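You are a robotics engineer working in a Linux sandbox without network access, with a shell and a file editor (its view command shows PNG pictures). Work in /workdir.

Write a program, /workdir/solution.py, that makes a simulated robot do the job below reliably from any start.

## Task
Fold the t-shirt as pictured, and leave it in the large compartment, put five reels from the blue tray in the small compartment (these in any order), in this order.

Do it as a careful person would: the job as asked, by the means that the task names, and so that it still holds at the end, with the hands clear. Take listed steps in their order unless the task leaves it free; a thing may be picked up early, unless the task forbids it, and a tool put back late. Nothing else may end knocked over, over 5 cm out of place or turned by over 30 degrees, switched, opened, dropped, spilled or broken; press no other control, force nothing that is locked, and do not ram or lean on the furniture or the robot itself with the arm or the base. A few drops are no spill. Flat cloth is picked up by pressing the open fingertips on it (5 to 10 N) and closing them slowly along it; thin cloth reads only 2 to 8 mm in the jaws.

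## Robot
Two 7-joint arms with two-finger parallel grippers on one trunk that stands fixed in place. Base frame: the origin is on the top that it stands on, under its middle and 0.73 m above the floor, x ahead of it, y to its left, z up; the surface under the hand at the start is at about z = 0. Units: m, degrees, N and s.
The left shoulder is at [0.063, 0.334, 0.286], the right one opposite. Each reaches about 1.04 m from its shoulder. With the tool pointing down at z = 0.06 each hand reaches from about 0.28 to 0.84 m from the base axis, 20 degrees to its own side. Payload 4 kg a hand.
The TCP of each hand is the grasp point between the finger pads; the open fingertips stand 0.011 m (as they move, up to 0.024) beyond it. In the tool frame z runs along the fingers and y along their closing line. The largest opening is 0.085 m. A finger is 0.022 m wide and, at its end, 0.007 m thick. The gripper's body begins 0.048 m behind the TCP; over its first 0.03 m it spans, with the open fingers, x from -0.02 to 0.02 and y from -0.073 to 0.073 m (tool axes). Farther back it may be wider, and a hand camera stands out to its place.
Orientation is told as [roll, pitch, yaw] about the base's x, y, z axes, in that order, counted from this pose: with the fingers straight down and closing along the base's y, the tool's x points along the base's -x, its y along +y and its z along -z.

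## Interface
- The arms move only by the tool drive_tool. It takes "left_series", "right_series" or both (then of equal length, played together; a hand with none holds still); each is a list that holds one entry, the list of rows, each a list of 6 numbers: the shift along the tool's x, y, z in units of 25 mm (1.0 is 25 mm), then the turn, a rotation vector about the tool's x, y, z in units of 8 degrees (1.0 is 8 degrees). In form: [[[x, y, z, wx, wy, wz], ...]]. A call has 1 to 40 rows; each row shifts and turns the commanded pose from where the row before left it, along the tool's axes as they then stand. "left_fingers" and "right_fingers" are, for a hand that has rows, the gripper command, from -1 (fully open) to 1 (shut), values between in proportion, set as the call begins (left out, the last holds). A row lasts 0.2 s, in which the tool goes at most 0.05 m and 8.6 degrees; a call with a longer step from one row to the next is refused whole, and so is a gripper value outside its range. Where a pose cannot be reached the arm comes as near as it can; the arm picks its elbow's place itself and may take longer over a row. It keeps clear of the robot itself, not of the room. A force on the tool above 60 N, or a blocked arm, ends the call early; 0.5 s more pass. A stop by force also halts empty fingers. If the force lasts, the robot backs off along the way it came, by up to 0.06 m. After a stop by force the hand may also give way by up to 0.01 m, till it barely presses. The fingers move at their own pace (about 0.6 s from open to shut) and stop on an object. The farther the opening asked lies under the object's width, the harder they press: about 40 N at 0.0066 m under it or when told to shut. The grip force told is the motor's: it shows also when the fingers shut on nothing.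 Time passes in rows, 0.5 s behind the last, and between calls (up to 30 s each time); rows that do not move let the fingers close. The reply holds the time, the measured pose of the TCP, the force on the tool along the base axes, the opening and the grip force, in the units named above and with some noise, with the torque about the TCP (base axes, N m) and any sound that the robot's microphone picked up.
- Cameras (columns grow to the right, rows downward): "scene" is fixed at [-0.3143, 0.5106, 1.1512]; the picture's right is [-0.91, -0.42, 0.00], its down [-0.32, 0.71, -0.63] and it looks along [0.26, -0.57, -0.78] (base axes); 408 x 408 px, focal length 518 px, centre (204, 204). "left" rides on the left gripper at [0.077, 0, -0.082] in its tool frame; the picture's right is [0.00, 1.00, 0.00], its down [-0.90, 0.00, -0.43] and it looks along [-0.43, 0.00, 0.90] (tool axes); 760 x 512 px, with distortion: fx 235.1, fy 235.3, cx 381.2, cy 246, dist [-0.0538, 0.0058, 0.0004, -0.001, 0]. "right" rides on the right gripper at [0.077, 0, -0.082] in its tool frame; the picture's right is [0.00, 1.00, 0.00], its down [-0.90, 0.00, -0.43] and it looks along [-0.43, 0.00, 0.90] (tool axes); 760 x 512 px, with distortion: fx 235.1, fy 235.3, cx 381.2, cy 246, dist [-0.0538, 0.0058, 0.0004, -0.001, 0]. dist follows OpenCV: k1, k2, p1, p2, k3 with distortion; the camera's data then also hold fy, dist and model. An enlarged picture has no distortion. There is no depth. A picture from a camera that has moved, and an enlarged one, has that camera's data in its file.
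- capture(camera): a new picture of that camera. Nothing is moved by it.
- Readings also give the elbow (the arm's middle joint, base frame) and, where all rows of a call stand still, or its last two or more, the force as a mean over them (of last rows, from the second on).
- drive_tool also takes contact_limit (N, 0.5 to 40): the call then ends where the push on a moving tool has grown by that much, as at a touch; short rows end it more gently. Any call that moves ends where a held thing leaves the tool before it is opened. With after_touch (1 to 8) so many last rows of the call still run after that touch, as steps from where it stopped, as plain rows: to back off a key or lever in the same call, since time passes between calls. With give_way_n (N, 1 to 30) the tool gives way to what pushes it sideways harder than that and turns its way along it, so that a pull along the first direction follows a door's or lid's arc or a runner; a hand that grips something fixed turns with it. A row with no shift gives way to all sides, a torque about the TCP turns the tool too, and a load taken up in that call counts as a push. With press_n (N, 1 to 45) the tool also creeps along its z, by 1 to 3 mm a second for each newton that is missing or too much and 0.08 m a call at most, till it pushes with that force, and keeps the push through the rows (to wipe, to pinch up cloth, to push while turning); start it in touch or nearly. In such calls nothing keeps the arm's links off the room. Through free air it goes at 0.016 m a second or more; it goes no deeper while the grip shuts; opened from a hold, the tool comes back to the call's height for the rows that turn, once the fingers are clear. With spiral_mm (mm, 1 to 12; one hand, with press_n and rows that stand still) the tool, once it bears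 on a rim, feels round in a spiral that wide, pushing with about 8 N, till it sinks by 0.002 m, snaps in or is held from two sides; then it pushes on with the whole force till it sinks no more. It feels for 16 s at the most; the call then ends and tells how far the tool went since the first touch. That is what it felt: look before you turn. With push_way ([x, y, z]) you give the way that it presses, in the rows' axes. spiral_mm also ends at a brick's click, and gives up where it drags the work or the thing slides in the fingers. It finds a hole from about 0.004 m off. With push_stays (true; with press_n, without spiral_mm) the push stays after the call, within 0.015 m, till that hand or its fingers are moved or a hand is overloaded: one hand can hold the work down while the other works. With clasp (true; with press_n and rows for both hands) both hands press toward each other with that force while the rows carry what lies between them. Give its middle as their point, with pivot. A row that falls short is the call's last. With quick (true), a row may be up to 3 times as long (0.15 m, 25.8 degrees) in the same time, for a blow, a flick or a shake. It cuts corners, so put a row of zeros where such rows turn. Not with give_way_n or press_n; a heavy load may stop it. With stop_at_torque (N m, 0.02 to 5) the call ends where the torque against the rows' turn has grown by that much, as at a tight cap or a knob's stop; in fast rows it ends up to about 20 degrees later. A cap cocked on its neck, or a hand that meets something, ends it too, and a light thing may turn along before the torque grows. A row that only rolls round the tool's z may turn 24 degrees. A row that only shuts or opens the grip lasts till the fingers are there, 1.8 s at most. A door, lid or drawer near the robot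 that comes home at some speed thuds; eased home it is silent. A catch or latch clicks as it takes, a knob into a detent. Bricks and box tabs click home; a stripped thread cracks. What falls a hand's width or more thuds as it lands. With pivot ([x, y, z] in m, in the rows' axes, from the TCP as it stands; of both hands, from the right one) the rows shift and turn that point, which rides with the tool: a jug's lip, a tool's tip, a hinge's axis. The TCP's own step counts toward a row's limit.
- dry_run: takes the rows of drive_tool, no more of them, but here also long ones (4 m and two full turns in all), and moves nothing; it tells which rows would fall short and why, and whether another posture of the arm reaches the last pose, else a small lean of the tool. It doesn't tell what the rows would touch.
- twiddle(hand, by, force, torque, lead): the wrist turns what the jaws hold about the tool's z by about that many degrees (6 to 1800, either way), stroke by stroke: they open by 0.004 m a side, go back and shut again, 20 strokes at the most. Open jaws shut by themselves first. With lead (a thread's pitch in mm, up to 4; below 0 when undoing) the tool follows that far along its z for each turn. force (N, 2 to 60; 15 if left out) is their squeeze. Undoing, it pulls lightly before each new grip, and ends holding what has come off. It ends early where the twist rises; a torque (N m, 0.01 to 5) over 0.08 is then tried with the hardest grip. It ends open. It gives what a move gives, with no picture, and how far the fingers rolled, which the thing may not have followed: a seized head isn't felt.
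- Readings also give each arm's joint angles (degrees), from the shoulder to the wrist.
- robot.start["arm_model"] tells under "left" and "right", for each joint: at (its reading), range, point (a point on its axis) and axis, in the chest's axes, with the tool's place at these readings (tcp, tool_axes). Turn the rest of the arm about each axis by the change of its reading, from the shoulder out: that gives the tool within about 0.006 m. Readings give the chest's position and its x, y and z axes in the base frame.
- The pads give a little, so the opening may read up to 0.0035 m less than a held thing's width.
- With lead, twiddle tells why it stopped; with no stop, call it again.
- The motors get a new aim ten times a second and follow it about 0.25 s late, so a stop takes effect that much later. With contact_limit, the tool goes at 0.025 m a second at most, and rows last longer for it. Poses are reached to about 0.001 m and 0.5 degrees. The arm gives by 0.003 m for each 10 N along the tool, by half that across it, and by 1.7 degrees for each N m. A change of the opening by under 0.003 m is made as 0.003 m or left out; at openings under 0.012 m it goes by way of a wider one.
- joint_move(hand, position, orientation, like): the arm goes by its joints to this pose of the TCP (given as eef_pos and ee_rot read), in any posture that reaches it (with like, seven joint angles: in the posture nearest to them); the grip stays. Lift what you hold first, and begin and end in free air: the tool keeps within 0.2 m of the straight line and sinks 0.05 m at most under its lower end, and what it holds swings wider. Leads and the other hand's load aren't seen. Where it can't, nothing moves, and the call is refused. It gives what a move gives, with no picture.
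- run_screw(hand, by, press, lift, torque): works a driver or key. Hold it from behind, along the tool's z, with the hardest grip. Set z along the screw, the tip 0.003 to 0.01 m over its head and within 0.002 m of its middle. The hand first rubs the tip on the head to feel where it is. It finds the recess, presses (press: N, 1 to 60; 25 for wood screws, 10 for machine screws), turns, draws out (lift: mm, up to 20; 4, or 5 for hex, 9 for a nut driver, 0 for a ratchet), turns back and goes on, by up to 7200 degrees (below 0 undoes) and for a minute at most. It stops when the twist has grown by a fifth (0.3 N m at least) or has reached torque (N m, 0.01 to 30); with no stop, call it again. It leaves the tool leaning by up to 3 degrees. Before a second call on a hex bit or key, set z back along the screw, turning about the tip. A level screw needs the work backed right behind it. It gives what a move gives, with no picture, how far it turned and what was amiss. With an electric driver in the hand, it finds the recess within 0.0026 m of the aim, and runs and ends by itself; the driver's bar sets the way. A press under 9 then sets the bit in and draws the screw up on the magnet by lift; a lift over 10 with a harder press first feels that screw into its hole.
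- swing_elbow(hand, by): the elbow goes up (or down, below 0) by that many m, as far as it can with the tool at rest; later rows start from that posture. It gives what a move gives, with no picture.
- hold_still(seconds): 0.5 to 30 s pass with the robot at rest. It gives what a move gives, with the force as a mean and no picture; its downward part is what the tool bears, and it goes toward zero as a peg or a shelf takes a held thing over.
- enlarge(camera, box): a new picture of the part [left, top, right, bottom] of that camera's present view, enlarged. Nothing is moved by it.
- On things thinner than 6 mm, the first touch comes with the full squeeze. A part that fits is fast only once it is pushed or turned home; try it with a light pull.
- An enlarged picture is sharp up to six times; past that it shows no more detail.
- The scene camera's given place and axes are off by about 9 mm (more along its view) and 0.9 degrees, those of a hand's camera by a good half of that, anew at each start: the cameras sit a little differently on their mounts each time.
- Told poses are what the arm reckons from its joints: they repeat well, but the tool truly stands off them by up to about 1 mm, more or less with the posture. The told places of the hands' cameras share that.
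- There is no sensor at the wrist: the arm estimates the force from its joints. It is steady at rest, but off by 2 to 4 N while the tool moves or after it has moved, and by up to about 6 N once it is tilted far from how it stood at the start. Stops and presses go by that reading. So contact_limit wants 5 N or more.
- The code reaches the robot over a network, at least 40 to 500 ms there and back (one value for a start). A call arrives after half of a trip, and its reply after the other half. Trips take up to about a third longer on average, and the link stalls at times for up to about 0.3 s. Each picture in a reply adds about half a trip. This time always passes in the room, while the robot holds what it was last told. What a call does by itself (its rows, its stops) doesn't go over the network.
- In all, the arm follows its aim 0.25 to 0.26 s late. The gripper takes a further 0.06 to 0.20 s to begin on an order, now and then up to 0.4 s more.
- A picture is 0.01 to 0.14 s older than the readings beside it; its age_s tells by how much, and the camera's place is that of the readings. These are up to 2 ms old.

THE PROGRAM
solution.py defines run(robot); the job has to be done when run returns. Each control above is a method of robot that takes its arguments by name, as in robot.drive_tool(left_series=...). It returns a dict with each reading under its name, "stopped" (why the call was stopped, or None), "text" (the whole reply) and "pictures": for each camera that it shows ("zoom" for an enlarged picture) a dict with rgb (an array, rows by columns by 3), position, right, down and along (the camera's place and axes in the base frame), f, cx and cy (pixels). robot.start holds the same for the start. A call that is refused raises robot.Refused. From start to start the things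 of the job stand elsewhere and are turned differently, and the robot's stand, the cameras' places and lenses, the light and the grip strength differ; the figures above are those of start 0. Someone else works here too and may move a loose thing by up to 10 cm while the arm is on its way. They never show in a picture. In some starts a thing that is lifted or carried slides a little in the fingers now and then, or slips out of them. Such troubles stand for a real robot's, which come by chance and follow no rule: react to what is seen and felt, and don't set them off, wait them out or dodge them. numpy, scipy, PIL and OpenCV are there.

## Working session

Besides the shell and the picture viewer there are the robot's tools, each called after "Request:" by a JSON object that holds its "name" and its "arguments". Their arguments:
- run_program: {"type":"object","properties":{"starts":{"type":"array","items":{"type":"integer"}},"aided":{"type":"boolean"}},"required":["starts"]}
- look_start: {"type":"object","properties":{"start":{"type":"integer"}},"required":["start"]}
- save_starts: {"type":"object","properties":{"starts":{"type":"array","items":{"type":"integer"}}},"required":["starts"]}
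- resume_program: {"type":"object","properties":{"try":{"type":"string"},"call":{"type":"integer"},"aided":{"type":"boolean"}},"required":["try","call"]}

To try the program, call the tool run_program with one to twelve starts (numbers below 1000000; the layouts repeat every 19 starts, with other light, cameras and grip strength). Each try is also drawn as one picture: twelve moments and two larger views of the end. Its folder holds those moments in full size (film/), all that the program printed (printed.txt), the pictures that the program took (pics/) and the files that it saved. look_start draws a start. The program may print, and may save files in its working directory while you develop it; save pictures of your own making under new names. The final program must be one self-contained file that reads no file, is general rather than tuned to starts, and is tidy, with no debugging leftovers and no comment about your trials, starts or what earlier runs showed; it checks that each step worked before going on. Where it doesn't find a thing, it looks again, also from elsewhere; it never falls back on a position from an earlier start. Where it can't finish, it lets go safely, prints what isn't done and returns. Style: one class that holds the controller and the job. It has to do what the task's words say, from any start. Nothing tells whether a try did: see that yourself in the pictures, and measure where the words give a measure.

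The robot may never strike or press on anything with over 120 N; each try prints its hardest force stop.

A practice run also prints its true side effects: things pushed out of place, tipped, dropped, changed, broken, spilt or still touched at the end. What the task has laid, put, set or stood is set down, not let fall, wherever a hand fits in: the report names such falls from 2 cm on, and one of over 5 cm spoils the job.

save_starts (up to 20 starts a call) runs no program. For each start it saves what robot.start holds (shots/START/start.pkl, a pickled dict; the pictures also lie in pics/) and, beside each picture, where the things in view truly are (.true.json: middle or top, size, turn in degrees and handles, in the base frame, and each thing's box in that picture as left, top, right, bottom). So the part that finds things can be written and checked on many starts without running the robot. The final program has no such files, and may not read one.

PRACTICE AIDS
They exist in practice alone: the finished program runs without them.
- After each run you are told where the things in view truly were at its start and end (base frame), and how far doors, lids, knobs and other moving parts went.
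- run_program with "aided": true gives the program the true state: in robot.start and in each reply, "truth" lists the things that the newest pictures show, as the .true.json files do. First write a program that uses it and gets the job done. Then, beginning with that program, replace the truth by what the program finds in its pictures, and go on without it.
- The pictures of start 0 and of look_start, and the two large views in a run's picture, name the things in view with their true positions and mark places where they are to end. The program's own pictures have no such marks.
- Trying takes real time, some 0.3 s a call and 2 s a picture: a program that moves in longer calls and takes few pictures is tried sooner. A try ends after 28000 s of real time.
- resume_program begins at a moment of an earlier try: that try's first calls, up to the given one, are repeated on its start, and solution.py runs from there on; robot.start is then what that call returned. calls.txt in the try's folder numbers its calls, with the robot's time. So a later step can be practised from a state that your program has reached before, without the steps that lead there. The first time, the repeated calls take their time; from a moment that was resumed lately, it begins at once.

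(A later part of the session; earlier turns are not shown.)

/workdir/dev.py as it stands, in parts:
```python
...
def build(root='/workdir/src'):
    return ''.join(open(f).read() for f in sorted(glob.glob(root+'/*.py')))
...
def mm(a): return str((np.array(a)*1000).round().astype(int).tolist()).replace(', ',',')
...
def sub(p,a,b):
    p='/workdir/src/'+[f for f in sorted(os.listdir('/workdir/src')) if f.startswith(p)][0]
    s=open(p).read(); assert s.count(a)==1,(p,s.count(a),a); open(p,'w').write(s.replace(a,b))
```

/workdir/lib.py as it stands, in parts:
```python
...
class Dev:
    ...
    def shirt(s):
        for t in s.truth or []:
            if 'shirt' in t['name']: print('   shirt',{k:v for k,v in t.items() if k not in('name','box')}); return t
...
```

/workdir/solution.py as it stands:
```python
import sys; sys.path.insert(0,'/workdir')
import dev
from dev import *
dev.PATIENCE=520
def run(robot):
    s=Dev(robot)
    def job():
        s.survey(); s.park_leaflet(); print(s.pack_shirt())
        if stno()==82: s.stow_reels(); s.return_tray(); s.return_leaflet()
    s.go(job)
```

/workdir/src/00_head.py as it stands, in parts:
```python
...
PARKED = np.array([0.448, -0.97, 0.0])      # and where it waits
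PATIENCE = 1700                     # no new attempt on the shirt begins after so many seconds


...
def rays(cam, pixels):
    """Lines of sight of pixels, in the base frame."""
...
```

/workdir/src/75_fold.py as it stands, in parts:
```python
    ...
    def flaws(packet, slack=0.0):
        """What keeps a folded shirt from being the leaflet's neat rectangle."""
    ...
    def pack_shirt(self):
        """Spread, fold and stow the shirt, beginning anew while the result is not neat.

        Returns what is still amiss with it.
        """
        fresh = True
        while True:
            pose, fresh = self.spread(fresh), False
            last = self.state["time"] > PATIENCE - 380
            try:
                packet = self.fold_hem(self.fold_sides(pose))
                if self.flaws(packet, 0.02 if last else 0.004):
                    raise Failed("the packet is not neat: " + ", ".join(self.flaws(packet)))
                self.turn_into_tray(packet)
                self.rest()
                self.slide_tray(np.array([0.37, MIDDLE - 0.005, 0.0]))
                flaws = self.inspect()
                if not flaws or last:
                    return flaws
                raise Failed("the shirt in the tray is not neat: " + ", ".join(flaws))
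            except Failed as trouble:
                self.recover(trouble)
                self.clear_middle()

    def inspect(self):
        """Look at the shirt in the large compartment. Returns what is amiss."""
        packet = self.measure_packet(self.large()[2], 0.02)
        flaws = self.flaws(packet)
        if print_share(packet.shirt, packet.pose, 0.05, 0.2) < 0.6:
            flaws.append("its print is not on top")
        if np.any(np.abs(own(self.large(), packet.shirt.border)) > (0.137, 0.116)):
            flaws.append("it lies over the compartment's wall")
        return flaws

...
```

```bash
cd /workdir; python - <<'E'
from dev import sub
sub('00','''PATIENCE = 1700                     # no new attempt on the shirt begins after so many seconds
''','''CHOOSY = 760                        # for so many seconds, a packet that is not neat is folded anew
PATIENCE = 1500                     # no new attempt on the shirt begins after so many seconds
''')
sub('75','last = self.state["time"] > PATIENCE - 380','last = self.state["time"] > CHOOSY')
sub('75','''        flaws = self.flaws(packet)
        if print_share''','''        flaws = self.flaws(packet, 0.002)
        length, width = 1000 * np.ptp(own(packet.pose, packet.shirt.border), axis=0)
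        print(f"The folded shirt measures {width:.0f} x {length:.0f} mm.")
        if print_share''')
E
cat src/50_motion.py src/55_posture.py src/60_look.py
```

```text
class Packer:
    """The controller and the job."""

    def __init__(self, robot):
        self.robot = robot
        self.state = robot.start
        self.models = robot.start["arm_model"]
        self.chest = np.array(robot.start["chest position"])
        self.shut = dict.fromkeys(HANDS, False)
        self.mounts, self.wood = {}, {}
        self.place, self.home = {}, {}      # where the leaflet and the kit tray are, and belong
        self.reels = []

    # ------------------------------------------------------------ arm model

    def pose(self, hand):
        return np.array(self.state[hand + "_eef_pos"]), rpy(*self.state[hand + "_ee_rot"])

    def gap(self, hand):
        return self.state[hand + "_finger_gap"]

    def tips(self, hand):
        position, rot = self.pose(hand)
        return position + TIPS * rot[:, 2]

    def holds(self, hand):
        return self.shut[hand] and self.gap(hand) > 0.001

    def base(self, hand):
        return np.array(self.models[hand]["point"][0][:2]) + self.chest[:2]

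    def forward(self, hand, joints):
        """TCP, tool axes, and the points and axes of the joints."""
        model = self.models[hand]
        rot, shift = np.eye(3), self.chest.copy()
        points, axes = [], []
        for point, axis, zero, angle in zip(model["point"], model["axis"], model["at"], joints):
            points.append(rot @ point + shift)
            axes.append(rot @ axis)
            rot = rot @ turn(axis, angle - zero)
            shift = points[-1] - rot @ point
        return (rot @ model["tcp"] + shift, rot @ np.transpose(model["tool_axes"]),
                np.array(points), np.array(axes))

    def awkwardness(self, hand, poses):
        """By how many degrees the arm would overstep its easy ranges, following these poses with the least motion."""
        joints = np.array(self.state[hand + "_joint angles"], float)
        low, high = np.transpose(self.models[hand]["range"]) + np.outer([1, -1], [15, 10, 80, 6, 15, 2, 15])
        worst = 0.0
        for position, rot in poses:
            for _ in range(2):
                tcp, axes, points, hinges = self.forward(hand, joints)
                error = np.r_[position - tcp, 0.3 * rotvec(rot @ axes.T)]
                jac = np.vstack([np.cross(hinges, tcp - points).T, 0.3 * hinges.T])
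                step = jac.T @ np.linalg.solve(jac @ jac.T + 2e-4 * np.eye(6), error)
                joints = joints + np.clip(np.degrees(step), -25, 25)
            worst = max(worst, np.max(low - joints), np.max(joints - high))
        return worst + np.sum(np.maximum(low - joints, 0) + np.maximum(joints - high, 0))

    # ------------------------------------------------------------ motion

    @staticmethod
    def between(start, end, turns=0):
        """A function 0..1 -> pose from start to end, with the length and the angle of that way."""
        (p0, r0), (p1, r1) = start, end
        axis = np.cross(r0[:, 2], r1[:, 2])
        lean = np.degrees(np.arctan2(np.linalg.norm(axis), r0[:, 2] @ r1[:, 2]))
        axis = unit(axis)
        rest = (turn(axis, lean) @ r0).T @ r1
        spin = np.degrees(np.arctan2(rest[1, 0], rest[0, 0])) + 360 * turns

        def pose(t):
            return p0 + t * (p1 - p0), turn(axis, t * lean) @ r0 @ turn(UP, t * spin)
        return pose, np.linalg.norm(p1 - p0), np.hypot(lean, spin)

    def way_round(self, hand, start, end):
        """The waypoint for the pose end, with the hand rolling the way that suits its wrist."""
        ways = {turns: self.between(start, end, turns) for turns in (0, 1, -1)}
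        costs = {}
        for turns in sorted(ways, key=lambda k: ways[k][2])[:2]:
            pose, length, angle = ways[turns]
            steps = np.linspace(0, 1, int(max(length / 0.05, angle / 12)) + 2)
            costs[turns] = self.awkwardness(hand, map(pose, steps)) + 0.03 * angle
            if costs[turns] < 5.4:
                break
        return (*end, min(costs, key=costs.get))

    def call(self, name, **arguments):
        try:
            self.state = {**self.state, **getattr(self.robot, name)(**arguments)}
        except self.robot.Refused as refusal:
            raise Failed(f"{name} was refused: {refusal}")
        return self.state

    def drive(self, paths, speed=0.2, spin=40.0, gaps=None, rest=0, **options):
        """Take the hands through their waypoints together. Returns why it stopped early, or None.

        A waypoint is a position, or (position, tool axes), or (position, tool axes, whole turns on the way).
        """
        legs = {}
        for hand, waypoints in paths.items():
            last, legs[hand] = self.pose(hand), []
            for waypoint in waypoints:
                if not isinstance(waypoint, tuple):
                    waypoint = (waypoint, last[1])
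                end = (np.asarray(waypoint[0], float), waypoint[1])
                legs[hand].append(self.between(last, end, *waypoint[2:]))
                last = end
        times = {hand: np.array([max(length / speed, angle / spin, 1e-3) for _, length, angle in leg])
                 for hand, leg in legs.items()}
        if len({len(t) for t in times.values()}) == 1:
            times = dict.fromkeys(times, np.max(list(times.values()), axis=0))
        count = int(np.ceil(max(t.sum() for t in times.values()) / 0.2))
        rows = {}
        for hand, leg in legs.items():
            ends = np.r_[0, np.cumsum(times[hand])]
            marks = np.interp(np.linspace(0, ends[-1], count + 1), ends, np.arange(len(ends)))
            poses = [leg[i][0](m - i) for m in marks for i in [min(int(m), len(leg) - 1)]]
            if min(wall_room(*pose) for pose in poses) < min(wall_room(*poses[0]), 0.0) - 0.004:
                raise Failed(f"the {hand} hand would touch the wall")
            rows[hand] = [np.r_[r0.T @ (p1 - p0) / 0.025, np.degrees(rotvec(r0.T @ r1)) / 8].tolist()
                          for (p0, r0), (p1, r1) in zip(poses, poses[1:])] + [[0.0] * 6] * rest
        if speed > 0.24 or spin > 42:
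            options["quick"] = True
        for hand, gap in (gaps or {}).items():
            options[hand + "_fingers"] = self.finger_command(hand, gap)
        for first in range(0, count + rest, 40):
            series = {hand + "_series": [r[first:first + 40]] for hand, r in rows.items()}
            if self.call("drive_tool", **series, **options)["stopped"]:
                return self.state["stopped"]
        return None

    def move(self, paths, *pace, **options):
        """The same, for a way on which nothing should stop the hands."""
        stopped = self.drive(paths, *pace, **options)
        if stopped:
            raise Failed(stopped)
        for hand, waypoints in paths.items():
            goal = waypoints[-1][0] if isinstance(waypoints[-1], tuple) else waypoints[-1]
            if np.linalg.norm(self.pose(hand)[0] - goal) > 0.02:
                raise Failed("an arm fell short of its goal")

    def feel_to(self, hand, goal):
        """Go gently to a pose, unless the hand is stopped twice by a touch. Returns how far off it ends."""
        for _ in range(2):
            if not self.drive({hand: [goal]}, contact_limit=10):
                break
        return np.linalg.norm(self.pose(hand)[0] - goal[0])

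    def finger_command(self, hand, gap):
        self.shut[hand] = gap == 0
        return float(np.clip(1 - 2 * gap / OPEN, -1, 1))

    def jaws(self, gaps, rows=1, **options):
        """Set the openings with the arms at rest."""
        for hand, gap in gaps.items():
            options[hand + "_series"] = [[[0.0] * 6] * rows]
            options[hand + "_fingers"] = self.finger_command(hand, gap)
        self.call("drive_tool", **options)

    def strain(self, hand, tcp, along):
        """How far (m) the wrist lies outside its easy room, for fingers pointing these ways."""
        wrist = tcp - WRIST * along
        flat = wrist[..., :2] - self.base(hand)
        radius = np.linalg.norm(flat, axis=-1)
        rise = wrist[..., 2] - self.chest[2]
        span = np.hypot(radius, rise)
        bend = np.arccos(np.clip((span ** 2 + FOREARM ** 2 - UPPER_ARM ** 2) / (2 * span * FOREARM), -1, 1))
        slope = np.arctan2(rise, radius) - bend
        outward = np.sum(along[..., :2] * flat, axis=-1) / radius
        kink = np.degrees(np.arccos(np.clip(outward * np.cos(slope) + along[..., 2] * np.sin(slope), -1, 1)))
        excess = [0.22 - radius, 0.258 - span, span - 0.705, (kink - 108) / 200,
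                  wrist[..., 0] - (WALL - 0.06), 0.14 - np.hypot(wrist[..., 0], wrist[..., 1])]
        return sum(np.maximum(e, 0) for e in excess)

    def easy(self, hand, tcp, closing, camera=None, lean=(0.0, 0.0), level=False):
        """A pose with the fingers as near to pointing down as the arm allows with ease.

        closing is the level closing line, camera the side on which the camera should ride,
        lean the wanted level part of the fingers' way. With level, both tips stay equally high.
        """
        tcp, closing = np.asarray(tcp, float), unit(closing[:2])
        steps = np.arange(-0.9, 0.901, 0.03)
        across, lengthwise = np.meshgrid(steps, [0.0] if level else steps)
        flat = (across[..., None] * left_of(closing) + lengthwise[..., None] * closing).reshape(-1, 2)
        flat = flat[np.linalg.norm(flat, axis=1) < 0.95]
        along = np.c_[flat, -np.sqrt(1 - np.sum(flat ** 2, axis=1))]
        cost = np.sum((flat - lean) ** 2, axis=1) + 30 * self.strain(hand, tcp, along)
        rot = tool(along[np.argmin(cost)], at(closing, 0))
        if camera is None:
            camera = tcp[:2] - self.base(hand)
        rot = flip_if(rot, rot[:2, 0] @ np.asarray(camera)[:2] < 0)
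        return tcp, rot

    def fingers_at(self, hand, xy, z, camera, lean=(0.0, 0.0), level=False):
        """An easy pose with the closed fingertips at this place and the camera on this side."""
        camera = np.asarray(camera, float)
        return with_tips_at(xy, z, self.easy(hand, at(xy, z + TIPS), left_of(camera), camera, lean, level)[1])

    def travel(self, goals, gaps=None, height=0.2):
        """Take empty hands to these poses, crossing the bench no lower than height."""
        paths = {}
        for hand, (position, rot) in goals.items():
            lifted = raised(self.pose(hand), max(height - self.pose(hand)[0][2], 0.0))
            over = at(position, max(position[2], height)), rot
            paths[hand] = [lifted, self.way_round(hand, lifted, over), position]
        self.move(paths, 0.36, 75.0, gaps=gaps)

    def rest_pose(self, hand):
        return np.array([0.45, 0.28 if hand == "left" else -0.55, 0.3]), rpy(yaw=180)

    def set_upright(self, hand, position, rot, inward=0.0):
        """Go by the joints to a pose in free air, arriving with the elbow over the arm, or so many degrees inward."""
        swing = bearing(position[:2] - WRIST * rot[:2, 2] - self.base(hand))
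        roll = (swing - bearing(rot[:, 0]) + 180) % 360 - 180
        like = [inward - SIDE[hand] * swing, 20.0, inward, 85.0, 0.0, 75.0, SIDE[hand] * roll]
        angles = Rotation.from_matrix(rot @ DOWN).as_euler("xyz", degrees=True)
        self.call("joint_move", hand=hand, position=position.tolist(), orientation=angles.tolist(),
                  like=[float(np.clip(a, -174, 174)) for a in like])

    def lift_off(self, hand):
        """Lift an empty hand off the bench, easing its wrist on the way."""
        position, rot = self.pose(hand)
        if position[2] < 0.12:
            roll = SIDE[hand] * self.state[hand + "_joint angles"][6]
            rot = turn(UP, roll - np.clip(roll, -130, 130)) @ rot
            self.drive({hand: [self.easy(hand, [min(position[0], 0.54), position[1], 0.16], rot[:, 1], rot[:, 0])]})

    def rest(self, *hands):
        """Take empty hands to their own sides, high over the bench."""
        self.take_stand({hand: self.rest_pose(hand) for hand in hands or HANDS}, 0.15)

    def take_stand(self, goals, height):
        """Take empty hands to poses in free air, and bring up an elbow that has swung aside."""
        away = {hand: goal for hand, goal in goals.items() if np.linalg.norm(self.pose(hand)[0] - goal[0]) > 0.01}
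        if away:
            try:
                self.travel(away, height=height)
            except Failed:
                for hand in away:
                    self.lift_off(hand)
        for hand, goal in goals.items():
            joints = self.state[hand + "_joint angles"]
            if np.linalg.norm(self.pose(hand)[0] - goal[0]) > 0.02:
                self.set_upright(hand, *goal)
            elif max(abs(joints[2]), abs(joints[4])) > 35:
                with suppress(Failed):
                    self.set_upright(hand, *goal)
    # ------------------------------------------------------------ looking

    def raw_picture(self, hand, box=None):
        reply = self.call("enlarge", camera=hand, box=box) if box else self.call("capture", camera=hand)
        return self.prepared(reply["pictures"]["zoom" if box else hand])

    @staticmethod
    def prepared(picture):
        cam = dict(picture, **{key: np.array(picture[key], float) for key in ("position", "right", "down", "along")})
        cam["free"] = free_of_gripper(cam)
        return cam

    def corrected(self, hand, cam):
        return dict(remounted(cam, self.mounts[hand]), wood=self.wood[hand],
                    tint=chroma(cam["rgb"], 0.7) - self.wood[hand])

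    def picture(self, hand, box=None):
        return self.corrected(hand, self.raw_picture(hand, box))

    def survey(self):
        """Look around with both hands: learn how the cameras sit, and find the rigid things."""
        self.take_stand({hand: (np.array([0.33, -0.175 + s * 0.345, 0.33]), DOWN) for hand, s in SIDE.items()}, 0.35)
        pictures = [(hand, self.raw_picture(hand)) for hand in HANDS]
        for x, out, z, side, lean in ((0.30, 0.02, 0.27, 125, (0.35, -0.25)), (0.36, -0.02, 0.36, 70, (-0.2, -0.3)),
                                      (0.28, 0.04, 0.25, 15, (0.1, 0.1)), (0.33, 0.0, 0.33, -40, (0.2, -0.35)),
                                      (0.30, 0.0, 0.33, 0, (0.3, 0.0))):
            paths = {}
            for hand, s in SIDE.items():
                camera = heading(-s * side)
                goal = self.easy(hand, [x, -0.2 + s * (0.3 + out), z], left_of(camera), camera, (lean[0], s * lean[1]))
                paths[hand] = [self.way_round(hand, self.pose(hand), goal)]
            self.drive(paths, 0.3, 70, dict.fromkeys(HANDS, OPEN))
            pictures += [(hand, self.raw_picture(hand)) for hand in HANDS]
        self.mounts = mount_offsets(pictures)
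        for hand in HANDS:
            self.wood[hand] = np.median([wood_colour(cam) for h, cam in pictures if h == hand], axis=0)
        cams = [self.corrected(hand, cam) for hand, cam in pictures]
        self.reels = reels_in(cams[2], (0.0, 0.5, -0.05, 0.38))
        for thing, y in ((LEAFLET, -0.25), (KIT_TRAY, -0.55)):
            if not self.spot(thing, cams[-2:]):
                self.look_for(thing, y)

    def spot(self, thing, cams):
        """Search these pictures for a rigid thing, and note its place."""
        pose, score = search(thing, cams)
        pose = refine(thing, cams, pose) if score > 0.6 else None
        if pose is not None:
            self.place[thing.name] = pose
        return pose is not None

    def look_for(self, thing, y):
        """Find a rigid thing that was last about at this y, looking from one place after another."""
        self.rest()
        for shift, z in ((0.0, 0.33), (0.15, 0.38), (-0.15, 0.38), (0.3, 0.35), (-0.3, 0.35)):
            there = float(np.clip(y + shift, -0.75, 0.15))
            hand = "left" if there > -0.2 else "right"
            self.travel({hand: self.easy(hand, [0.3, there, z], (0, 1), (1, 0), (0.3, 0))}, {hand: OPEN}, 0.33)
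            found = self.spot(thing, [self.picture(hand)])
            self.rest(hand)
            if found:
                return
        raise Failed(f"the {thing.name} was not found")

    def confirm(self, thing, hand):
        """Whether the hand's camera, where it is, sees the thing about at its noted place."""
        pose = refine(thing, [self.picture(hand)], self.place[thing.name])
        if pose is not None:
            self.place[thing.name] = pose
        return pose is not None

    def overview(self, hand="left", y=MIDDLE):
        """A picture of the middle of the bench from straight above."""
        self.travel({hand: (np.array([0.375, y, 0.39]), rpy(0, 5, 0))}, {hand: OPEN})
        return self.picture(hand, [140, 0, 620, 300])

    def see_shirt(self, z=0.003):
        """Clear the view and look at the shirt, whose edges are about at height z."""
        self.rest()
        for hand, y in (("left", MIDDLE), ("left", 0.05), ("right", -0.55)):
            shirt = shirt_in(self.overview(hand, y), z)
            if shirt:
                return shirt
            self.rest(hand)
        raise Failed("the shirt was not found")
```

```bash
cd /workdir; cat src/65_rigid.py src/80_reels.py; python t_fake2.py 2>&1 | tail -20
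```

```text
    # ------------------------------------------------------------ sliding the leaflet and the kit tray

    def approach(self, thing, hand, standing, gap, height):
        """Take the hand to where standing(pose) says, and make sure that the thing is still there."""
        sightings = 0
        for _ in range(5):
            before = self.place[thing.name]
            self.travel({hand: standing(before)}, {hand: gap}, height)
            sure = self.confirm(thing, hand) or sightings == 2
            if not sure:
                self.look_for(thing, before[1])
            stayed = np.linalg.norm(self.place[thing.name][:2] - before[:2]) < 0.03
            if sure and stayed:
                return self.place[thing.name]
            sightings = sightings + 1 if stayed else 0
        raise Failed(f"the {thing.name} is not where it was seen")

    @staticmethod
    def leaflet_grip(pose):
        """The grip on the leaflet's left edge, turned so little that the wrist keeps off the wall and the arm."""
        edge = placed(pose, on_panel(PANEL_HALF - 0.005, 0.095))
        frame = (0, 0, np.clip(pose[2], -2.0, 4.0))
        slope, right = placed(frame, on_panel(0, 1)), placed(frame, (0, -1, 0))
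        rot = tool(right - 0.36 * slope, np.cross(right, slope))
        return edge, flip_if(rot, rot[2, 0] < 0)

    def slide_leaflet(self, hand, goal):
        """Slide the leaflet to a pose by its left edge. Returns where it stood."""
        def standing(pose):
            position, rot = self.leaflet_grip(pose)
            return position - 0.12 * rot[:, 2] + [-0.04, 0.0, 0.02], rot
        goal = np.r_[goal[:2], np.clip(goal[2], -2.0, 4.0)]
        origin = None
        for _ in range(4):
            pose = self.approach(LEAFLET, hand, standing, 0.05, 0.3)
            origin = pose if origin is None else origin
            if np.linalg.norm(pose[:2] - goal[:2]) < 0.015 and abs(pose[2] - goal[2]) < 15:
                break
            position, rot = self.leaflet_grip(pose)
            self.move({hand: [(position - 0.05 * rot[:, 2], rot)]})
            self.drive({hand: [position]}, 0.05)
            self.jaws({hand: 0})
            if self.holds(hand):
                near, far = sorted((pose, goal), key=lambda p: -p[1])
                square = np.array([far[0], near[1] - 0.03, 0.0])
                way = [square, goal] if near[1] - far[1] > 0.05 else [goal]
                self.drive({hand: [self.leaflet_grip(p) for p in way]}, 0.12, 15)
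                position, rot = self.pose(hand)
                angle = bearing(np.cross(UP, rot[:, 1]) * np.sign(np.cross(UP, rot[:, 1])[1])) - 90
                self.place["leaflet"] = np.r_[(position - self.leaflet_grip(np.r_[0, 0, angle])[0])[:2], angle]
            self.jaws({hand: 0.05})
            self.move({hand: [position - 0.06 * rot[:, 2], standing(self.place["leaflet"])]})
            if self.confirm(LEAFLET, hand) and np.linalg.norm(self.place["leaflet"][:2] - goal[:2]) < 0.015:
                break
        else:
            raise Failed("the leaflet did not follow the hand")
        position, rot = self.pose(hand)
        self.drive({hand: [self.easy(hand, position + 0.09 * UP, rot[:, 1], rot[:, 0], 0.7 * rot[:2, 2])]}, 0.2, 60)
        self.rest(hand)
        return origin

    def park_leaflet(self):
        """Slide the leaflet along the wall to the right, out of the way."""
        self.rest()
        self.home["leaflet"] = self.place["leaflet"]
        if self.place["leaflet"][1] > HAND_OVER[1]:
            self.home["leaflet"] = self.slide_leaflet("left", HAND_OVER)
        self.slide_leaflet("right", PARKED)

    def return_leaflet(self):
        self.rest()
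        home = self.home["leaflet"]
        if self.place["leaflet"][1] < HAND_OVER[1] - 0.02:
            self.slide_leaflet("right", HAND_OVER if home[1] > HAND_OVER[1] else home)
        if home[1] > HAND_OVER[1]:
            self.slide_leaflet("left", home)

    def tray_grip(self, pose):
        """The right hand's grip on the kit tray's right wall."""
        ahead = heading(pose[2])
        return self.fingers_at("right", placed(pose, (LARGE, 0.002 - TRAY[1])), 0.01, ahead, level=True)

    def slide_tray(self, goal):
        """Slide the kit tray to a pose, passing in front of the right arm's foot."""
        def standing(pose):
            return raised(self.tray_grip(pose), 0.16)
        for attempt in range(4):
            pose = self.approach(KIT_TRAY, "right", standing, 0.06, 0.2)
            self.home.setdefault("kit tray", pose)
            if np.linalg.norm(pose[:2] - goal[:2]) < 0.008 and abs(pose[2] - goal[2]) < 3:
                return
            grip = self.tray_grip(pose)
            self.move({"right": [raised(grip, 0.025)]}, gaps={"right": 0.018})
            if self.feel_to("right", grip) < 0.005:
                self.jaws({"right": 0})
            if self.holds("right"):
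                way = [goal]
                if (pose[1] < -0.5) != (goal[1] < -0.5):
                    way.insert(0, np.array([0.305, -0.53, 0.0]))
                if not self.drive({"right": [self.tray_grip(p) for p in way]}, 0.1, 15):
                    self.place["kit tray"] = goal
            self.jaws({"right": 0.018})
            self.move({"right": [raised(self.pose("right"), 0.05)]})
        raise Failed("the kit tray did not follow the hand")

    # ------------------------------------------------------------ the reels

    def in_small(self, xy):
        x, y = own(self.place["kit tray"], xy)
        return abs(x - SMALL) < 0.03 and abs(y) < 0.105

    def find_reel(self):
        """Look for a reel that is not in the small compartment yet, from one place after another."""
        for x, y, z, lean in ((0.23, 0.1, 0.22, -0.3), (0.42, 0.12, 0.25, 0.0), (0.42, MIDDLE, 0.25, 0.0),
                              (0.25, MIDDLE, 0.25, -0.3)):
            self.travel({"left": self.easy("left", [x, y, z], (0, 1), (-1, 0), (lean, 0))}, {"left": OPEN}, 0.15)
            seen = reels_in(self.picture("left"), (0.0, 0.63, -0.45, 0.39))
            loose = [reel for reel in seen if not self.in_small(reel)]
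            if loose:
                return loose
        return []

    def slot_pose(self, grip, reel, slot):
        """The pose that holds a reel, gripped like this, at a place along the small compartment."""
        tray = self.place["kit tray"]
        spin = turn(UP, tray[2] - 90 - bearing(np.cross(grip[1][:, 1], -UP)))
        return at(placed(tray, (SMALL, slot)), 0) + spin @ (grip[0] - at(reel, 0)), spin @ grip[1]

    def reel_grip(self, reel, slots):
        """The easiest grip for a reel, and the one of these slots that suits it."""
        options = []
        for angle in range(0, 360, 10):
            rot = self.easy("left", at(reel, 0.035), heading(angle + 90), heading(angle), level=True)[1]
            lean = abs(rot[2, 0])
            position = at(reel, 0.02) - (TIPS - 0.002 - (0.011 - 0.008 * lean) / -rot[2, 2]) * rot[:, 2]
            wrist = position - WRIST * rot[:, 2]
            if abs((angle - bearing(wrist[:2] - self.base("left")) + 180) % 360 - 180) > 155:
                continue
            parts = position + np.array([[0.077, 0, -0.082], [0, 0.06, -0.06], [0, -0.06, -0.06]]) @ rot.T
            room = min(np.linalg.norm(parts[:, :2] - post, axis=1).min() for post in ((0, 0), self.base("left")))
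            for slot in slots:
                there = self.slot_pose((position, rot), reel, slot)
                strain = self.strain("left", position, rot[:, 2]) + self.strain("left", there[0], there[1][:, 2])
                cost = (2 * lean + 0.7 * max(-rot[2, 0], 0) + 50 * strain + 30 * max(0.1 - room, 0)
                        + 50 * max(-wall_room(position, rot), 0) + 0.002 * abs((angle + 270) % 360 - 180) - 0.2 * slot)
                options.append((cost, (position, rot), slot))
        return min(options, key=lambda option: option[0])[1:]

    def pick_reel(self, reel, slots):
        """Take up the reel that was seen here. Returns its place, the grip and its slot, or None."""
        for _ in range(3):
            grip, slot = self.reel_grip(reel, slots)
            self.travel({"left": raised(grip, 0.085)}, {"left": 0.056}, 0.13)
            area = (reel[0] - 0.14, reel[0] + 0.14, reel[1] - 0.14, reel[1] + 0.14)
            seen = [r for r in reels_in(self.picture("left"), area) if not self.in_small(r)]
            if not seen:
                return None
            before, reel = reel, min(seen, key=lambda r: np.linalg.norm(r - reel))
            if np.linalg.norm(reel - before) < 0.012:
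                break
        else:
            return None
        grip = (grip[0] + at(reel - before, 0), grip[1])
        self.move({"left": [raised(grip, 0.03)]}, 0.15)
        if self.feel_to("left", grip) < 0.004:
            self.jaws({"left": 0})
        if self.holds("left") and abs(self.gap("left") - REEL) < 0.005:
            return reel, (self.pose("left")[0], grip[1]), slot
        self.jaws({"left": 0.056})
        self.move({"left": [raised(grip, 0.085)]})
        return None

    def place_reel(self, reel, grip, slot):
        """Carry the reel low over the bench, and set it down in its slot."""
        self.move({"left": [raised(grip, CARRY)]}, 0.15)
        for _ in range(3):
            there = self.slot_pose(grip, reel, slot)
            halfway = at((0.26, 0.03), grip[0][2] + CARRY)
            turned = self.way_round("left", self.pose("left"), (halfway, there[1]))
            self.move({"left": [turned, raised(there, CARRY)]}, 0.2, 40)
            if self.confirm(KIT_TRAY, "left") or self.spot(KIT_TRAY, [self.picture("left")]):
                break
            self.move({"left": [raised(there, 0.2)]})
            if not self.spot(KIT_TRAY, [self.picture("left")]):
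                self.travel({"right": self.easy("right", [0.3, -0.42, 0.33], (0, 1), (1, 0), (0.3, 0.2))}, height=0.33)
                self.spot(KIT_TRAY, [self.picture("right")])
                self.rest("right")
        else:
            raise Failed("the kit tray was not found")
        there = self.slot_pose(grip, reel, slot)
        self.move({"left": [raised(there, CARRY), raised(there, 0.03)]}, 0.1)
        if self.feel_to("left", raised(there, 0.0005)) > 0.014:
            raise Failed("the reel does not go down into the compartment")
        self.jaws({"left": REEL + 0.011})
        self.move({"left": [raised(there, 0.07)]}, 0.12)

    def stowed_reels(self):
        """Look into the small compartment. Returns how far along it each reel stands."""
        tray = self.place["kit tray"]
        x, y = placed(tray, (SMALL, 0.0))
        self.travel({"left": self.easy("left", [x + 0.05, y, 0.2], (0, 1), (-1, 0), (-0.2, 0))}, {"left": OPEN}, 0.15)
        cam = self.picture("left")
        pose = refine(KIT_TRAY, [cam], tray)
        if pose is None:
            self.look_for(KIT_TRAY, tray[1])
        else:
            self.place["kit tray"] = pose
        return [own(self.place["kit tray"], reel)[1] for reel in reels_in(cam, (x - 0.15, x + 0.15, y - 0.25, y + 0.25))
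                if self.in_small(reel)]

    def pack_reels(self):
        """Move the reels into the small compartment. Returns how many stand there."""
        self.rest()
        stowed, loose = [], []
        for _ in range(16):
            slots = [y for y in np.linspace(-0.085, 0.085, 5) if all(abs(y - other) > REEL + 0.002 for other in stowed)]
            loose = loose or self.find_reel()
            if not slots or not loose:
                break
            loose.sort(key=lambda reel: np.linalg.norm(reel - self.base("left")))
            try:
                picked = self.pick_reel(loose.pop(0), slots)
                if picked:
                    self.place_reel(*picked)
                    stowed.append(picked[2])
                else:
                    loose = []
            except Failed as trouble:
                print(f"Trying again: {trouble}")
                self.let_go()
                loose = []
            if not loose:
                stowed = self.stowed_reels()
                if len(stowed) == 5:
                    break
        return len(stowed)

hem (0.44, -0.32, 62) 34s
hem (0.44, 0.02, -64)
  34s
  >> pinch @5 13s {left:([0.575,0.074,0.02 | #9 24s/0 r [370,-295,204] [0,0,-90] F[0,0,0] g3.0 q[-12,9,-21,117,4,53 |    !! ['NEAR 0.095']
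sides 66s
[]
The folded shirt measures 180 x 215 mm.
['its print is not on top']
fold hem
  129s
  >>> set_upright @26 44s right [0.450,-0. | #35 63s/1 r [224,-441,269] [0,-11,90] F[0,0,0] g3.0 q[0,-10,39,122,-1, |    !! ['SHORT left q7=-164']
  >>> set_upright @26 44s right [0.450,-0. | #37 64s/1 r [224,-436,269] [0,-11,90] F[0,0,0] g3.0 q[0,-11,38,122,-1, |    !! ['SHORT left q7=-164']
  >>> set_upright @26 44s right [0.450,-0. | #38 67s/1 r [415,-436,44] [7,-11,89] F[0,0,0] g3.0 q[-1,41,32,111,-36, |    !! ['SHORT left q7=-164']
  >>> set_upright @52 85s right [0.450,-0. | #54 91s/1 l [375,-150,390] [0,5,0] F[0,0,0] g85.0 q[44,50,-56,23,40,11 |    !! ['SHORT left q6=117']
  > clear_middle @55 91s  | #57 98s/1 l [375,-150,390] [0,5,0] F[0,0,0] g85.0 q[44,50,-60,23,43,11 |    !! ['SHORT left q6=118']
[ 0.16215454 -0.149997   -0.00176615]
spread 10s
faceup
  35s
  >> lay_between @12 27s 0.456 | #13 33s/0 r [560,-378,40] [0,0,-90] F[0,0,0] g3.0 q[-29,52,-41,93,42,5 |    !! ['SHORT right q2=-17']
```

```bash
cd /workdir; python - <<'E'
s=open('src/55_posture.py').read()
if not s.endswith('\n\n'): open('src/55_posture.py','w').write(s+'\n')
import dev
t=dev.build().rstrip('\n')+'\n'
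open('solution.py','w').write(t)
import ast,re
tree=ast.parse(t)
names=[n.id for n in ast.walk(tree) if isinstance(n,ast.Name)]+[n.attr for n in ast.walk(tree) if isinstance(n,ast.Attribute)]
from collections import Counter
c=Counter(names)
for n in ast.walk(tree):
    if isinstance(n,ast.FunctionDef) and c[n.name]==0: print('unused fn',n.name)
    if isinstance(n,(ast.Import,ast.ImportFrom)):
        for a in n.names:
            if c[a.asname or a.name]==0: print('unused import',a.name)
for n in tree.body:
    if isinstance(n,ast.Assign):
        for x in ast.walk(n.targets[0]):
            if isinstance(x,ast.Name) and c[x.id]<2: print('unused const',x.id)
print([i+1 for i,l in enumerate(t.split('\n')) if len(l)>120], len(t.split('\n')))
E
cp -r src old/src_033; python -c "import solution"
```

```text
unused fn tip_length
unused fn on_plane
unused fn run
unused fn __init__
unused const FLOOR
[] 1590
```

```bash
cd /workdir; python - <<'E'
from dev import sub
sub('00','''def tip_length(gap):
    """How far the fingertips stand beyond the TCP at this opening."""
    return float(np.interp(gap, [0.0, 0.02, 0.043, 0.06, 0.075, OPEN],
                           [0.0243, 0.0238, 0.0217, 0.0187, 0.0148, 0.011]))


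''','')
sub('00','''def on_plane(cam, pixels, z=0.0):
    d = rays(cam, pixels)
    return cam["position"] + d * ((z - cam["position"][2]) / d[..., 2])[..., None]


''','')
sub('00','''FLOOR = 0.004                       # height of the trays' floors
''','')
E
cat >> dev.py <<'E'
def on_plane(cam, pixels, z=0.0):
    d = rays(cam, pixels)
    return cam["position"] + d * ((z - cam["position"][2]) / d[..., 2])[..., None]
def tip_length(gap):
    return float(np.interp(gap, [0.0, 0.02, 0.043, 0.06, 0.075, OPEN], [0.0243, 0.0238, 0.0217, 0.0187, 0.0148, 0.011]))
E
cat > mk.py <<'E'
import dev,ast
from collections import Counter
t=dev.build().rstrip('\n')+'\n'
open('/workdir/solution.py','w').write(t)
tree=ast.parse(t)
c=Counter([n.id for n in ast.walk(tree) if isinstance(n,ast.Name)]+[n.attr for n in ast.walk(tree) if isinstance(n,ast.Attribute)])
for n in ast.walk(tree):
    if isinstance(n,ast.FunctionDef) and c[n.name]==0 and n.name not in('run','__init__'): print('unused fn',n.name)
    if isinstance(n,(ast.Import,ast.ImportFrom)):
        for a in n.names:
            if c[a.asname or a.name]==0: print('unused import',a.name)
for n in tree.body:
    if isinstance(n,ast.Assign):
        for x in ast.walk(n.targets[0]):
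            if isinstance(x,ast.Name) and c[x.id]<2: print('unused const',x.id)
print([i+1 for i,l in enumerate(t.split('\n')) if len(l)>120], len(t.split('\n')))
E
python mk.py; rm -rf old/src_033; cp -r src old/src_033; python -c "import solution"; cat src/10_view.py src/12_mount.py src/14_find.py
```

```text
unused fn on_plane
unused const FLOOR
[] 1584

# ---------------------------------------------------------------- pictures

def chroma(rgb, blur):
    """Log red/green and log blue/green: nearly the same in light and in shade."""
    log = np.log(cv2.GaussianBlur(rgb.astype(np.float32), (0, 0), blur) + 4)
    return np.dstack([log[..., 0] - log[..., 1], log[..., 2] - log[..., 1]])


def disc(radius):
    return cv2.getStructuringElement(cv2.MORPH_ELLIPSE, (2 * int(radius) + 1,) * 2)


def opened(mask, radius):
    return cv2.morphologyEx(mask.astype(np.uint8), cv2.MORPH_OPEN, disc(radius)) > 0


def closed(mask, radius):
    return cv2.morphologyEx(mask.astype(np.uint8), cv2.MORPH_CLOSE, disc(radius)) > 0


def largest(mask):
    count, labels, stats, _ = cv2.connectedComponentsWithStats(mask.astype(np.uint8))
    return labels == 1 + np.argmax(stats[1:, cv2.CC_STAT_AREA]) if count > 1 else mask.astype(bool)


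def free_of_gripper(cam):
    """The part of a hand camera's picture that its own gripper leaves free."""
    rows, columns = np.mgrid[:cam["rgb"].shape[0], :cam["rgb"].shape[1]]
    x, y = (columns - cam["cx"]) / cam["f"], (rows - cam["cy"]) / cam["f"]
    brightest = cv2.GaussianBlur(cam["rgb"].max(-1), (0, 0), 1.5)
    gripper = (y > 0.13 + 0.55 * np.maximum(np.abs(x) - 0.6, 0)) & (brightest < 0.5 * np.median(brightest))
    return cv2.dilate(gripper.astype(np.uint8), disc(0.035 * cam["f"])) == 0


def lookup(cam, image, points, order=0):
    """An image's values at points of the room; nan where the camera does not see them."""
    pixels = project(cam, points)
    image = np.where(cam["free"], image, np.nan).astype(np.float32)
    return ndimage.map_coordinates(image, [pixels[..., 1], pixels[..., 0]], order=order, cval=np.nan)


def top_view(cam, area, z, res=0.001):
    """A picture redrawn as seen from straight above, on the level plane at height z."""
    x, y = np.meshgrid(np.arange(area[1], area[0], -res), np.arange(area[3], area[2], -res), indexing="ij")
    pixels = project(cam, np.dstack([x, y, np.full_like(x, z)])).astype(np.float32)
    rgb = cv2.remap(cam["rgb"], pixels, None, cv2.INTER_CUBIC, borderMode=cv2.BORDER_REPLICATE)
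    return SimpleNamespace(
        rgb=rgb, res=res, corner=np.array([area[1], area[3]]), xy=np.dstack([x, y]),
        seen=cv2.remap(cam["free"].astype(np.uint8), pixels, None, cv2.INTER_NEAREST) > 0,
        light=cv2.GaussianBlur(rgb.astype(np.float32).mean(-1), (0, 0), 1.0),
        tint=chroma(rgb, 1.2) - cam.get("wood", 0.0))


def sample(view, image, xy):
    """The values of one of a top view's images at flat points."""
    cells = np.moveaxis((view.corner - np.asarray(xy, float)) / view.res, -1, 0)
    return ndimage.map_coordinates(image.astype(np.float32), cells, order=1)


def wood_colour(cam):
    """The bench's chroma as this camera sees it."""
    view = top_view(cam, (0.05, 0.6, -0.75, 0.35), 0.0, 0.004)
    colours = view.tint[view.seen & (view.light > 50)]
    return np.median(colours[colours[:, 1] < np.percentile(colours[:, 1], 40)], axis=0)


def remounted(cam, offset):
    """A camera's data with its mount shifted (m) and turned (rad) along its own axes."""
    axes = np.column_stack([cam["right"], cam["down"], cam["along"]])
    right, down, along = (axes @ Rotation.from_rotvec(offset[3:]).as_matrix()).T
    return dict(cam, position=cam["position"] + axes @ offset[:3], right=right, down=down, along=along)


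def mount_offsets(pictures):
    """How the hand cameras truly sit: the offsets that let the sight lines of like spots meet."""
    sift, spots = cv2.SIFT_create(2500, contrastThreshold=0.02, enable_precise_upscale=True), []
    for hand, cam in pictures:
        gray = cv2.cvtColor(cam["rgb"], cv2.COLOR_RGB2GRAY)
        points, looks = sift.detectAndCompute(gray, cam["free"].astype(np.uint8))
        axes = np.column_stack([cam["right"], cam["down"], cam["along"]])
        lines = rays(cam, [point.pt for point in points]) @ axes
        spots.append((lines / np.linalg.norm(lines, axis=1, keepdims=True), looks))
    pairs = []
    for i, j in zip(*np.triu_indices(len(pictures), 1)):
        found = cv2.BFMatcher().knnMatch(spots[i][1], spots[j][1], k=2)
        index = np.array([(a.queryIdx, a.trainIdx) for a, b in found if a.distance < 0.75 * b.distance])
        if len(index) >= 8:
            pairs.append((i, j, spots[i][0][index[:, 0]], spots[j][0][index[:, 1]]))
    usual = np.tile([0.004] * 3 + [0.007] * 3, 2)

    def misses(offsets):
        cams = [remounted(cam, offsets.reshape(2, 6)[HANDS.index(hand)]) for hand, cam in pictures]
        angles = [np.zeros(0)]
        for i, j, a, b in pairs:
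            a, b = (d @ np.array([cams[k][axis] for axis in ("right", "down", "along")]) for k, d in ((i, a), (j, b)))
            span = cams[j]["position"] - cams[i]["position"]
            n, m = np.cross(span, a), np.cross(span, b)
            angles.append(np.sum(n * b, axis=1) / np.sqrt(np.sum(n * n + m * m, axis=1) + 1e-9))
        return np.concatenate(angles)

    offsets = np.zeros(12)
    for gate in (0.05, 0.015, 0.006, 0.004):
        good = np.abs(misses(offsets)) < gate
        offsets = least_squares(lambda o: np.r_[misses(o)[good] * 2 / gate, 0.5 * o / usual], offsets,
                                loss="soft_l1", x_scale=usual).x
    return dict(zip(HANDS, offsets.reshape(2, 6)))


# ---------------------------------------------------------------- finding the rigid things
# A thing's model lies in its own frame (x ahead, y to the left). Its spots are points of a known
# colour. Its edges are its borders with the bench: the way inward, the line that shows from
# within, and the line that shows from without.

def on_panel(y, up):
    """A point on the leaflet's sloping face; its own frame begins in the middle of its foot."""
    return np.array([up * np.sin(np.radians(PANEL_LEAN)), y, up * np.cos(np.radians(PANEL_LEAN))])


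LEAFLET = SimpleNamespace(
    name="leaflet",
    spots={"bench": [(-0.015, y, 0) for y in np.linspace(-0.2, 0.2, 7)] + [(0.005, y, 0) for y in (-0.23, 0.23) * 3],
           "pale": [on_panel(y, up) for y in np.linspace(-0.195, 0.195, 7) for up in (0.015, 0.1)],
           "pink": [on_panel(y, up) for y in (-0.138, 0.0, 0.138) for up in (0.2, 0.22)]},
    edges=[((1, 0, 0), *[[(0, -0.205, 0), (0, 0.205, 0)]] * 2)]
    + [((0, -s, 0), [on_panel(s * PANEL_HALF, 0.005), on_panel(s * PANEL_HALF, 0.2)],
        [(0.005, s * PANEL_HALF, 0), (0.18, s * PANEL_HALF, 0)]) for s in (-1, 1)])

KIT_TRAY = SimpleNamespace(
    name="kit tray",
    spots={kind: [(a * (TRAY[0] + out), b * (TRAY[1] + out), z) for a in (-1, -0.5, 0, 0.5, 1) for b in (-1, 0, 1)
                  if 1 in (abs(a), abs(b))] for kind, out, z in (("bench", 0.02, 0.005), ("pale", -0.01, 0.015))},
    edges=[((-s, 0, 0), *[[(s * TRAY[0], y, z) for y in (-0.1, 0.1)] for z in (TRAY[2], 0)]) for s in (-1, 1)]
    + [((0, -s, 0), *[[(x, s * TRAY[1], z) for x in (-0.16, 0.16)] for z in (TRAY[2], 0)]) for s in (-1, 1)])


def paleness(cam):
    """About 0 on the wooden bench, the green bench and the blue tray, 0.2 on white, grey and cream."""
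    red, blue = np.moveaxis(cam["tint"], -1, 0)
    return np.minimum(np.minimum(blue, 0.2), np.maximum(np.minimum(red + 1.6 * blue, 2.0 * red + 0.62), 0.0))


def search(thing, cams):
    """The pose on the bench at which a thing's spots fit best, and how well (1 at best)."""
    x, y = np.meshgrid(np.arange(0.05, 0.56, 0.015), np.arange(-1.05, 0.25, 0.015))
    shifts = np.stack([x, y, 0 * x], -1).reshape(-1, 1, 3)
    turns = np.arange(-42, 43, 6)
    score = np.zeros((len(turns), len(shifts)))
    for kind, spots in thing.spots.items():
        total, count = 0.0, 0.0
        for cam in cams:
            pale, red = paleness(cam) > 0.08, cam["tint"][..., 0] > 0.03
            match = {"bench": ~pale, "pale": pale & ~red, "pink": pale & red}[kind]
            values = lookup(cam, match, np.array([placed((0, 0, a), spots) + shifts for a in turns]))
            total, count = total + np.nansum(values, -1), count + np.isfinite(values).sum(-1)
        score += total / (count + 0.1 * len(spots)) / len(thing.spots)
    i, j = np.unravel_index(np.argmax(score), score.shape)
    return np.r_[shifts[j, 0, :2], turns[i]], score[i, j]


def edge_sightings(thing, cam, pose, reach):
    """Sight lines to the thing's borders in a picture, each with the model's point and tangent."""
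    steps, image = np.arange(-reach - 0.004, reach + 0.0041, 0.001), paleness(cam)
    for inward, within, without in thing.edges:
        way = turn(UP, pose[2]) @ inward
        start, end = np.array(within if (cam["position"] - placed(pose, within[0])) @ way > 0 else without)
        points = np.linspace(start, end, int(np.linalg.norm(end - start) / 0.008))
        values = lookup(cam, image, placed(pose, points)[:, None] + steps[:, None] * way, 1)
        rises = values[:, 8:] + values[:, 6:-2] - values[:, 2:-6] - values[:, :-8]
        for point, rise in zip(points, rises):
            if np.isfinite(rise).all() and rise.max() > 0.1:
                peak = np.maximum(rise - 0.7 * rise.max(), 0) * (np.abs(np.arange(len(rise)) - rise.argmax()) < 6)
                spot = placed(pose, point) + way * (peak @ steps[4:-4] / peak.sum())
                yield cam["position"], unit(spot - cam["position"]), point, unit(end - start)


def refine(thing, cams, pose):
    """The pose nearby that lays a thing's edges on those in the pictures; None if they aren't there."""
    for reach in (0.024, 0.012, 0.006):
        sightings = [s for cam in cams for s in edge_sightings(thing, cam, pose, reach)]
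        if len(sightings) < 12:
            return None
        eye, line, point, tangent = map(np.array, zip(*sightings))

        def misses(p):
            normal = np.cross(line, tangent @ turn(UP, p[2]).T)
            return np.sum((placed(p, point) - eye) * normal, 1) / np.linalg.norm(normal, axis=1)
        pose = least_squares(lambda p, guess: np.r_[misses(p), (p - guess) * [0.02, 0.02, 1e-4]], pose, args=(pose,),
                             loss="cauchy", f_scale=reach / 5, x_scale=[1, 1, 300]).x
    across = np.abs(tangent[np.abs(misses(pose)) < 0.003, 1]) > 0.7
    return pose if min(across.sum(), (~across).sum()) >= 6 and len(across) >= 20 else None


def reels_in(cam, area):
    """The middles of the reels that stand upright in the area: red discs with a pale rim."""
    view = top_view(cam, area, REEL_TOP)
    red = np.clip(view.tint[..., 0] - 1.2 * np.maximum(view.tint[..., 1] - 0.25, 0), 0, 0.6)
    light = np.log(view.light + 4)
    rows, columns = np.mgrid[-18:19, -18:19]
    radius, angle = np.hypot(rows, columns), np.degrees(np.arctan2(rows, columns)) % 360

    def ring(image, inner, outer, part=True):
        kernel = ((radius >= inner) & (radius < outer) & part).astype(np.float32)
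        return cv2.filter2D(image.astype(np.float32), -1, kernel / kernel.sum())
    face = ring(red, 4, 12)
    rims = np.array([face - ring(red, 14, 17, part) + ring(light, 14, 16.5, part) - ring(light, 5, 12)
                     for part in (angle // 60 == k for k in range(6))])
    score = rims.mean(0)
    peaks = ((score == cv2.dilate(score, disc(20))) & (score > 0.35) & (rims.min(0) > 0.18) & (face > 0.3)
             & (ring(view.seen, 0, 17) > 0.9))
    return list(view.xy[peaks])
Traceback (most recent call last):
  File "<stdin>", line 9, in <module>
  File "/workdir/dev.py", line 175, in sub
    s=open(p).read(); assert s.count(a)==1,(p,s.count(a),a); open(p,'w').write(s.replace(a,b))
                             ^^^^^^^^^^^^^
AssertionError: ('/workdir/src/00_head.py', 0, 'def on_plane(cam, pixels, z=0.0):\n    d = rays(cam, pixels)\n    return cam["position"] + d * ((z - cam["position"][2]) / d[..., 2])[..., None]\n\n\n')
```

```bash
cd /workdir; python - <<'E'
from dev import sub
sub('00','''
def on_plane(cam, pixels, z=0.0):
    d = rays(cam, pixels)
    return cam["position"] + d * ((z - cam["position"][2]) / d[..., 2])[..., None]

''','')
sub('00','''FLOOR = 0.004                       # height of the trays' floors
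''','')
E
python mk.py; rm -rf old/src_033; cp -r src old/src_033; python -c "import solution"; grep -n -B4 -A3 -- '-- pictures' solution.py; python t_fake2.py 2>&1 | grep -i -E 'error|Traceback'
```

```text
[] 1578
149-                    (y0 - p1 * (r2 + 2 * y * y) - 2 * p2 * x * y) / g)
150-    return x[..., None] * cam["right"] + y[..., None] * cam["down"] + cam["along"]
151-
152-
153:# ---------------------------------------------------------------- pictures
154-
155-def chroma(rgb, blur):
156-    """Log red/green and log blue/green: nearly the same in light and in shade."""
ValueError: cannot convert float NaN to integer
  >> pinch @2 7s {left:([nan,nan,0.011],<( |   File "built", line 621, in way_round | ValueError: cannot convert float NaN to integer
```

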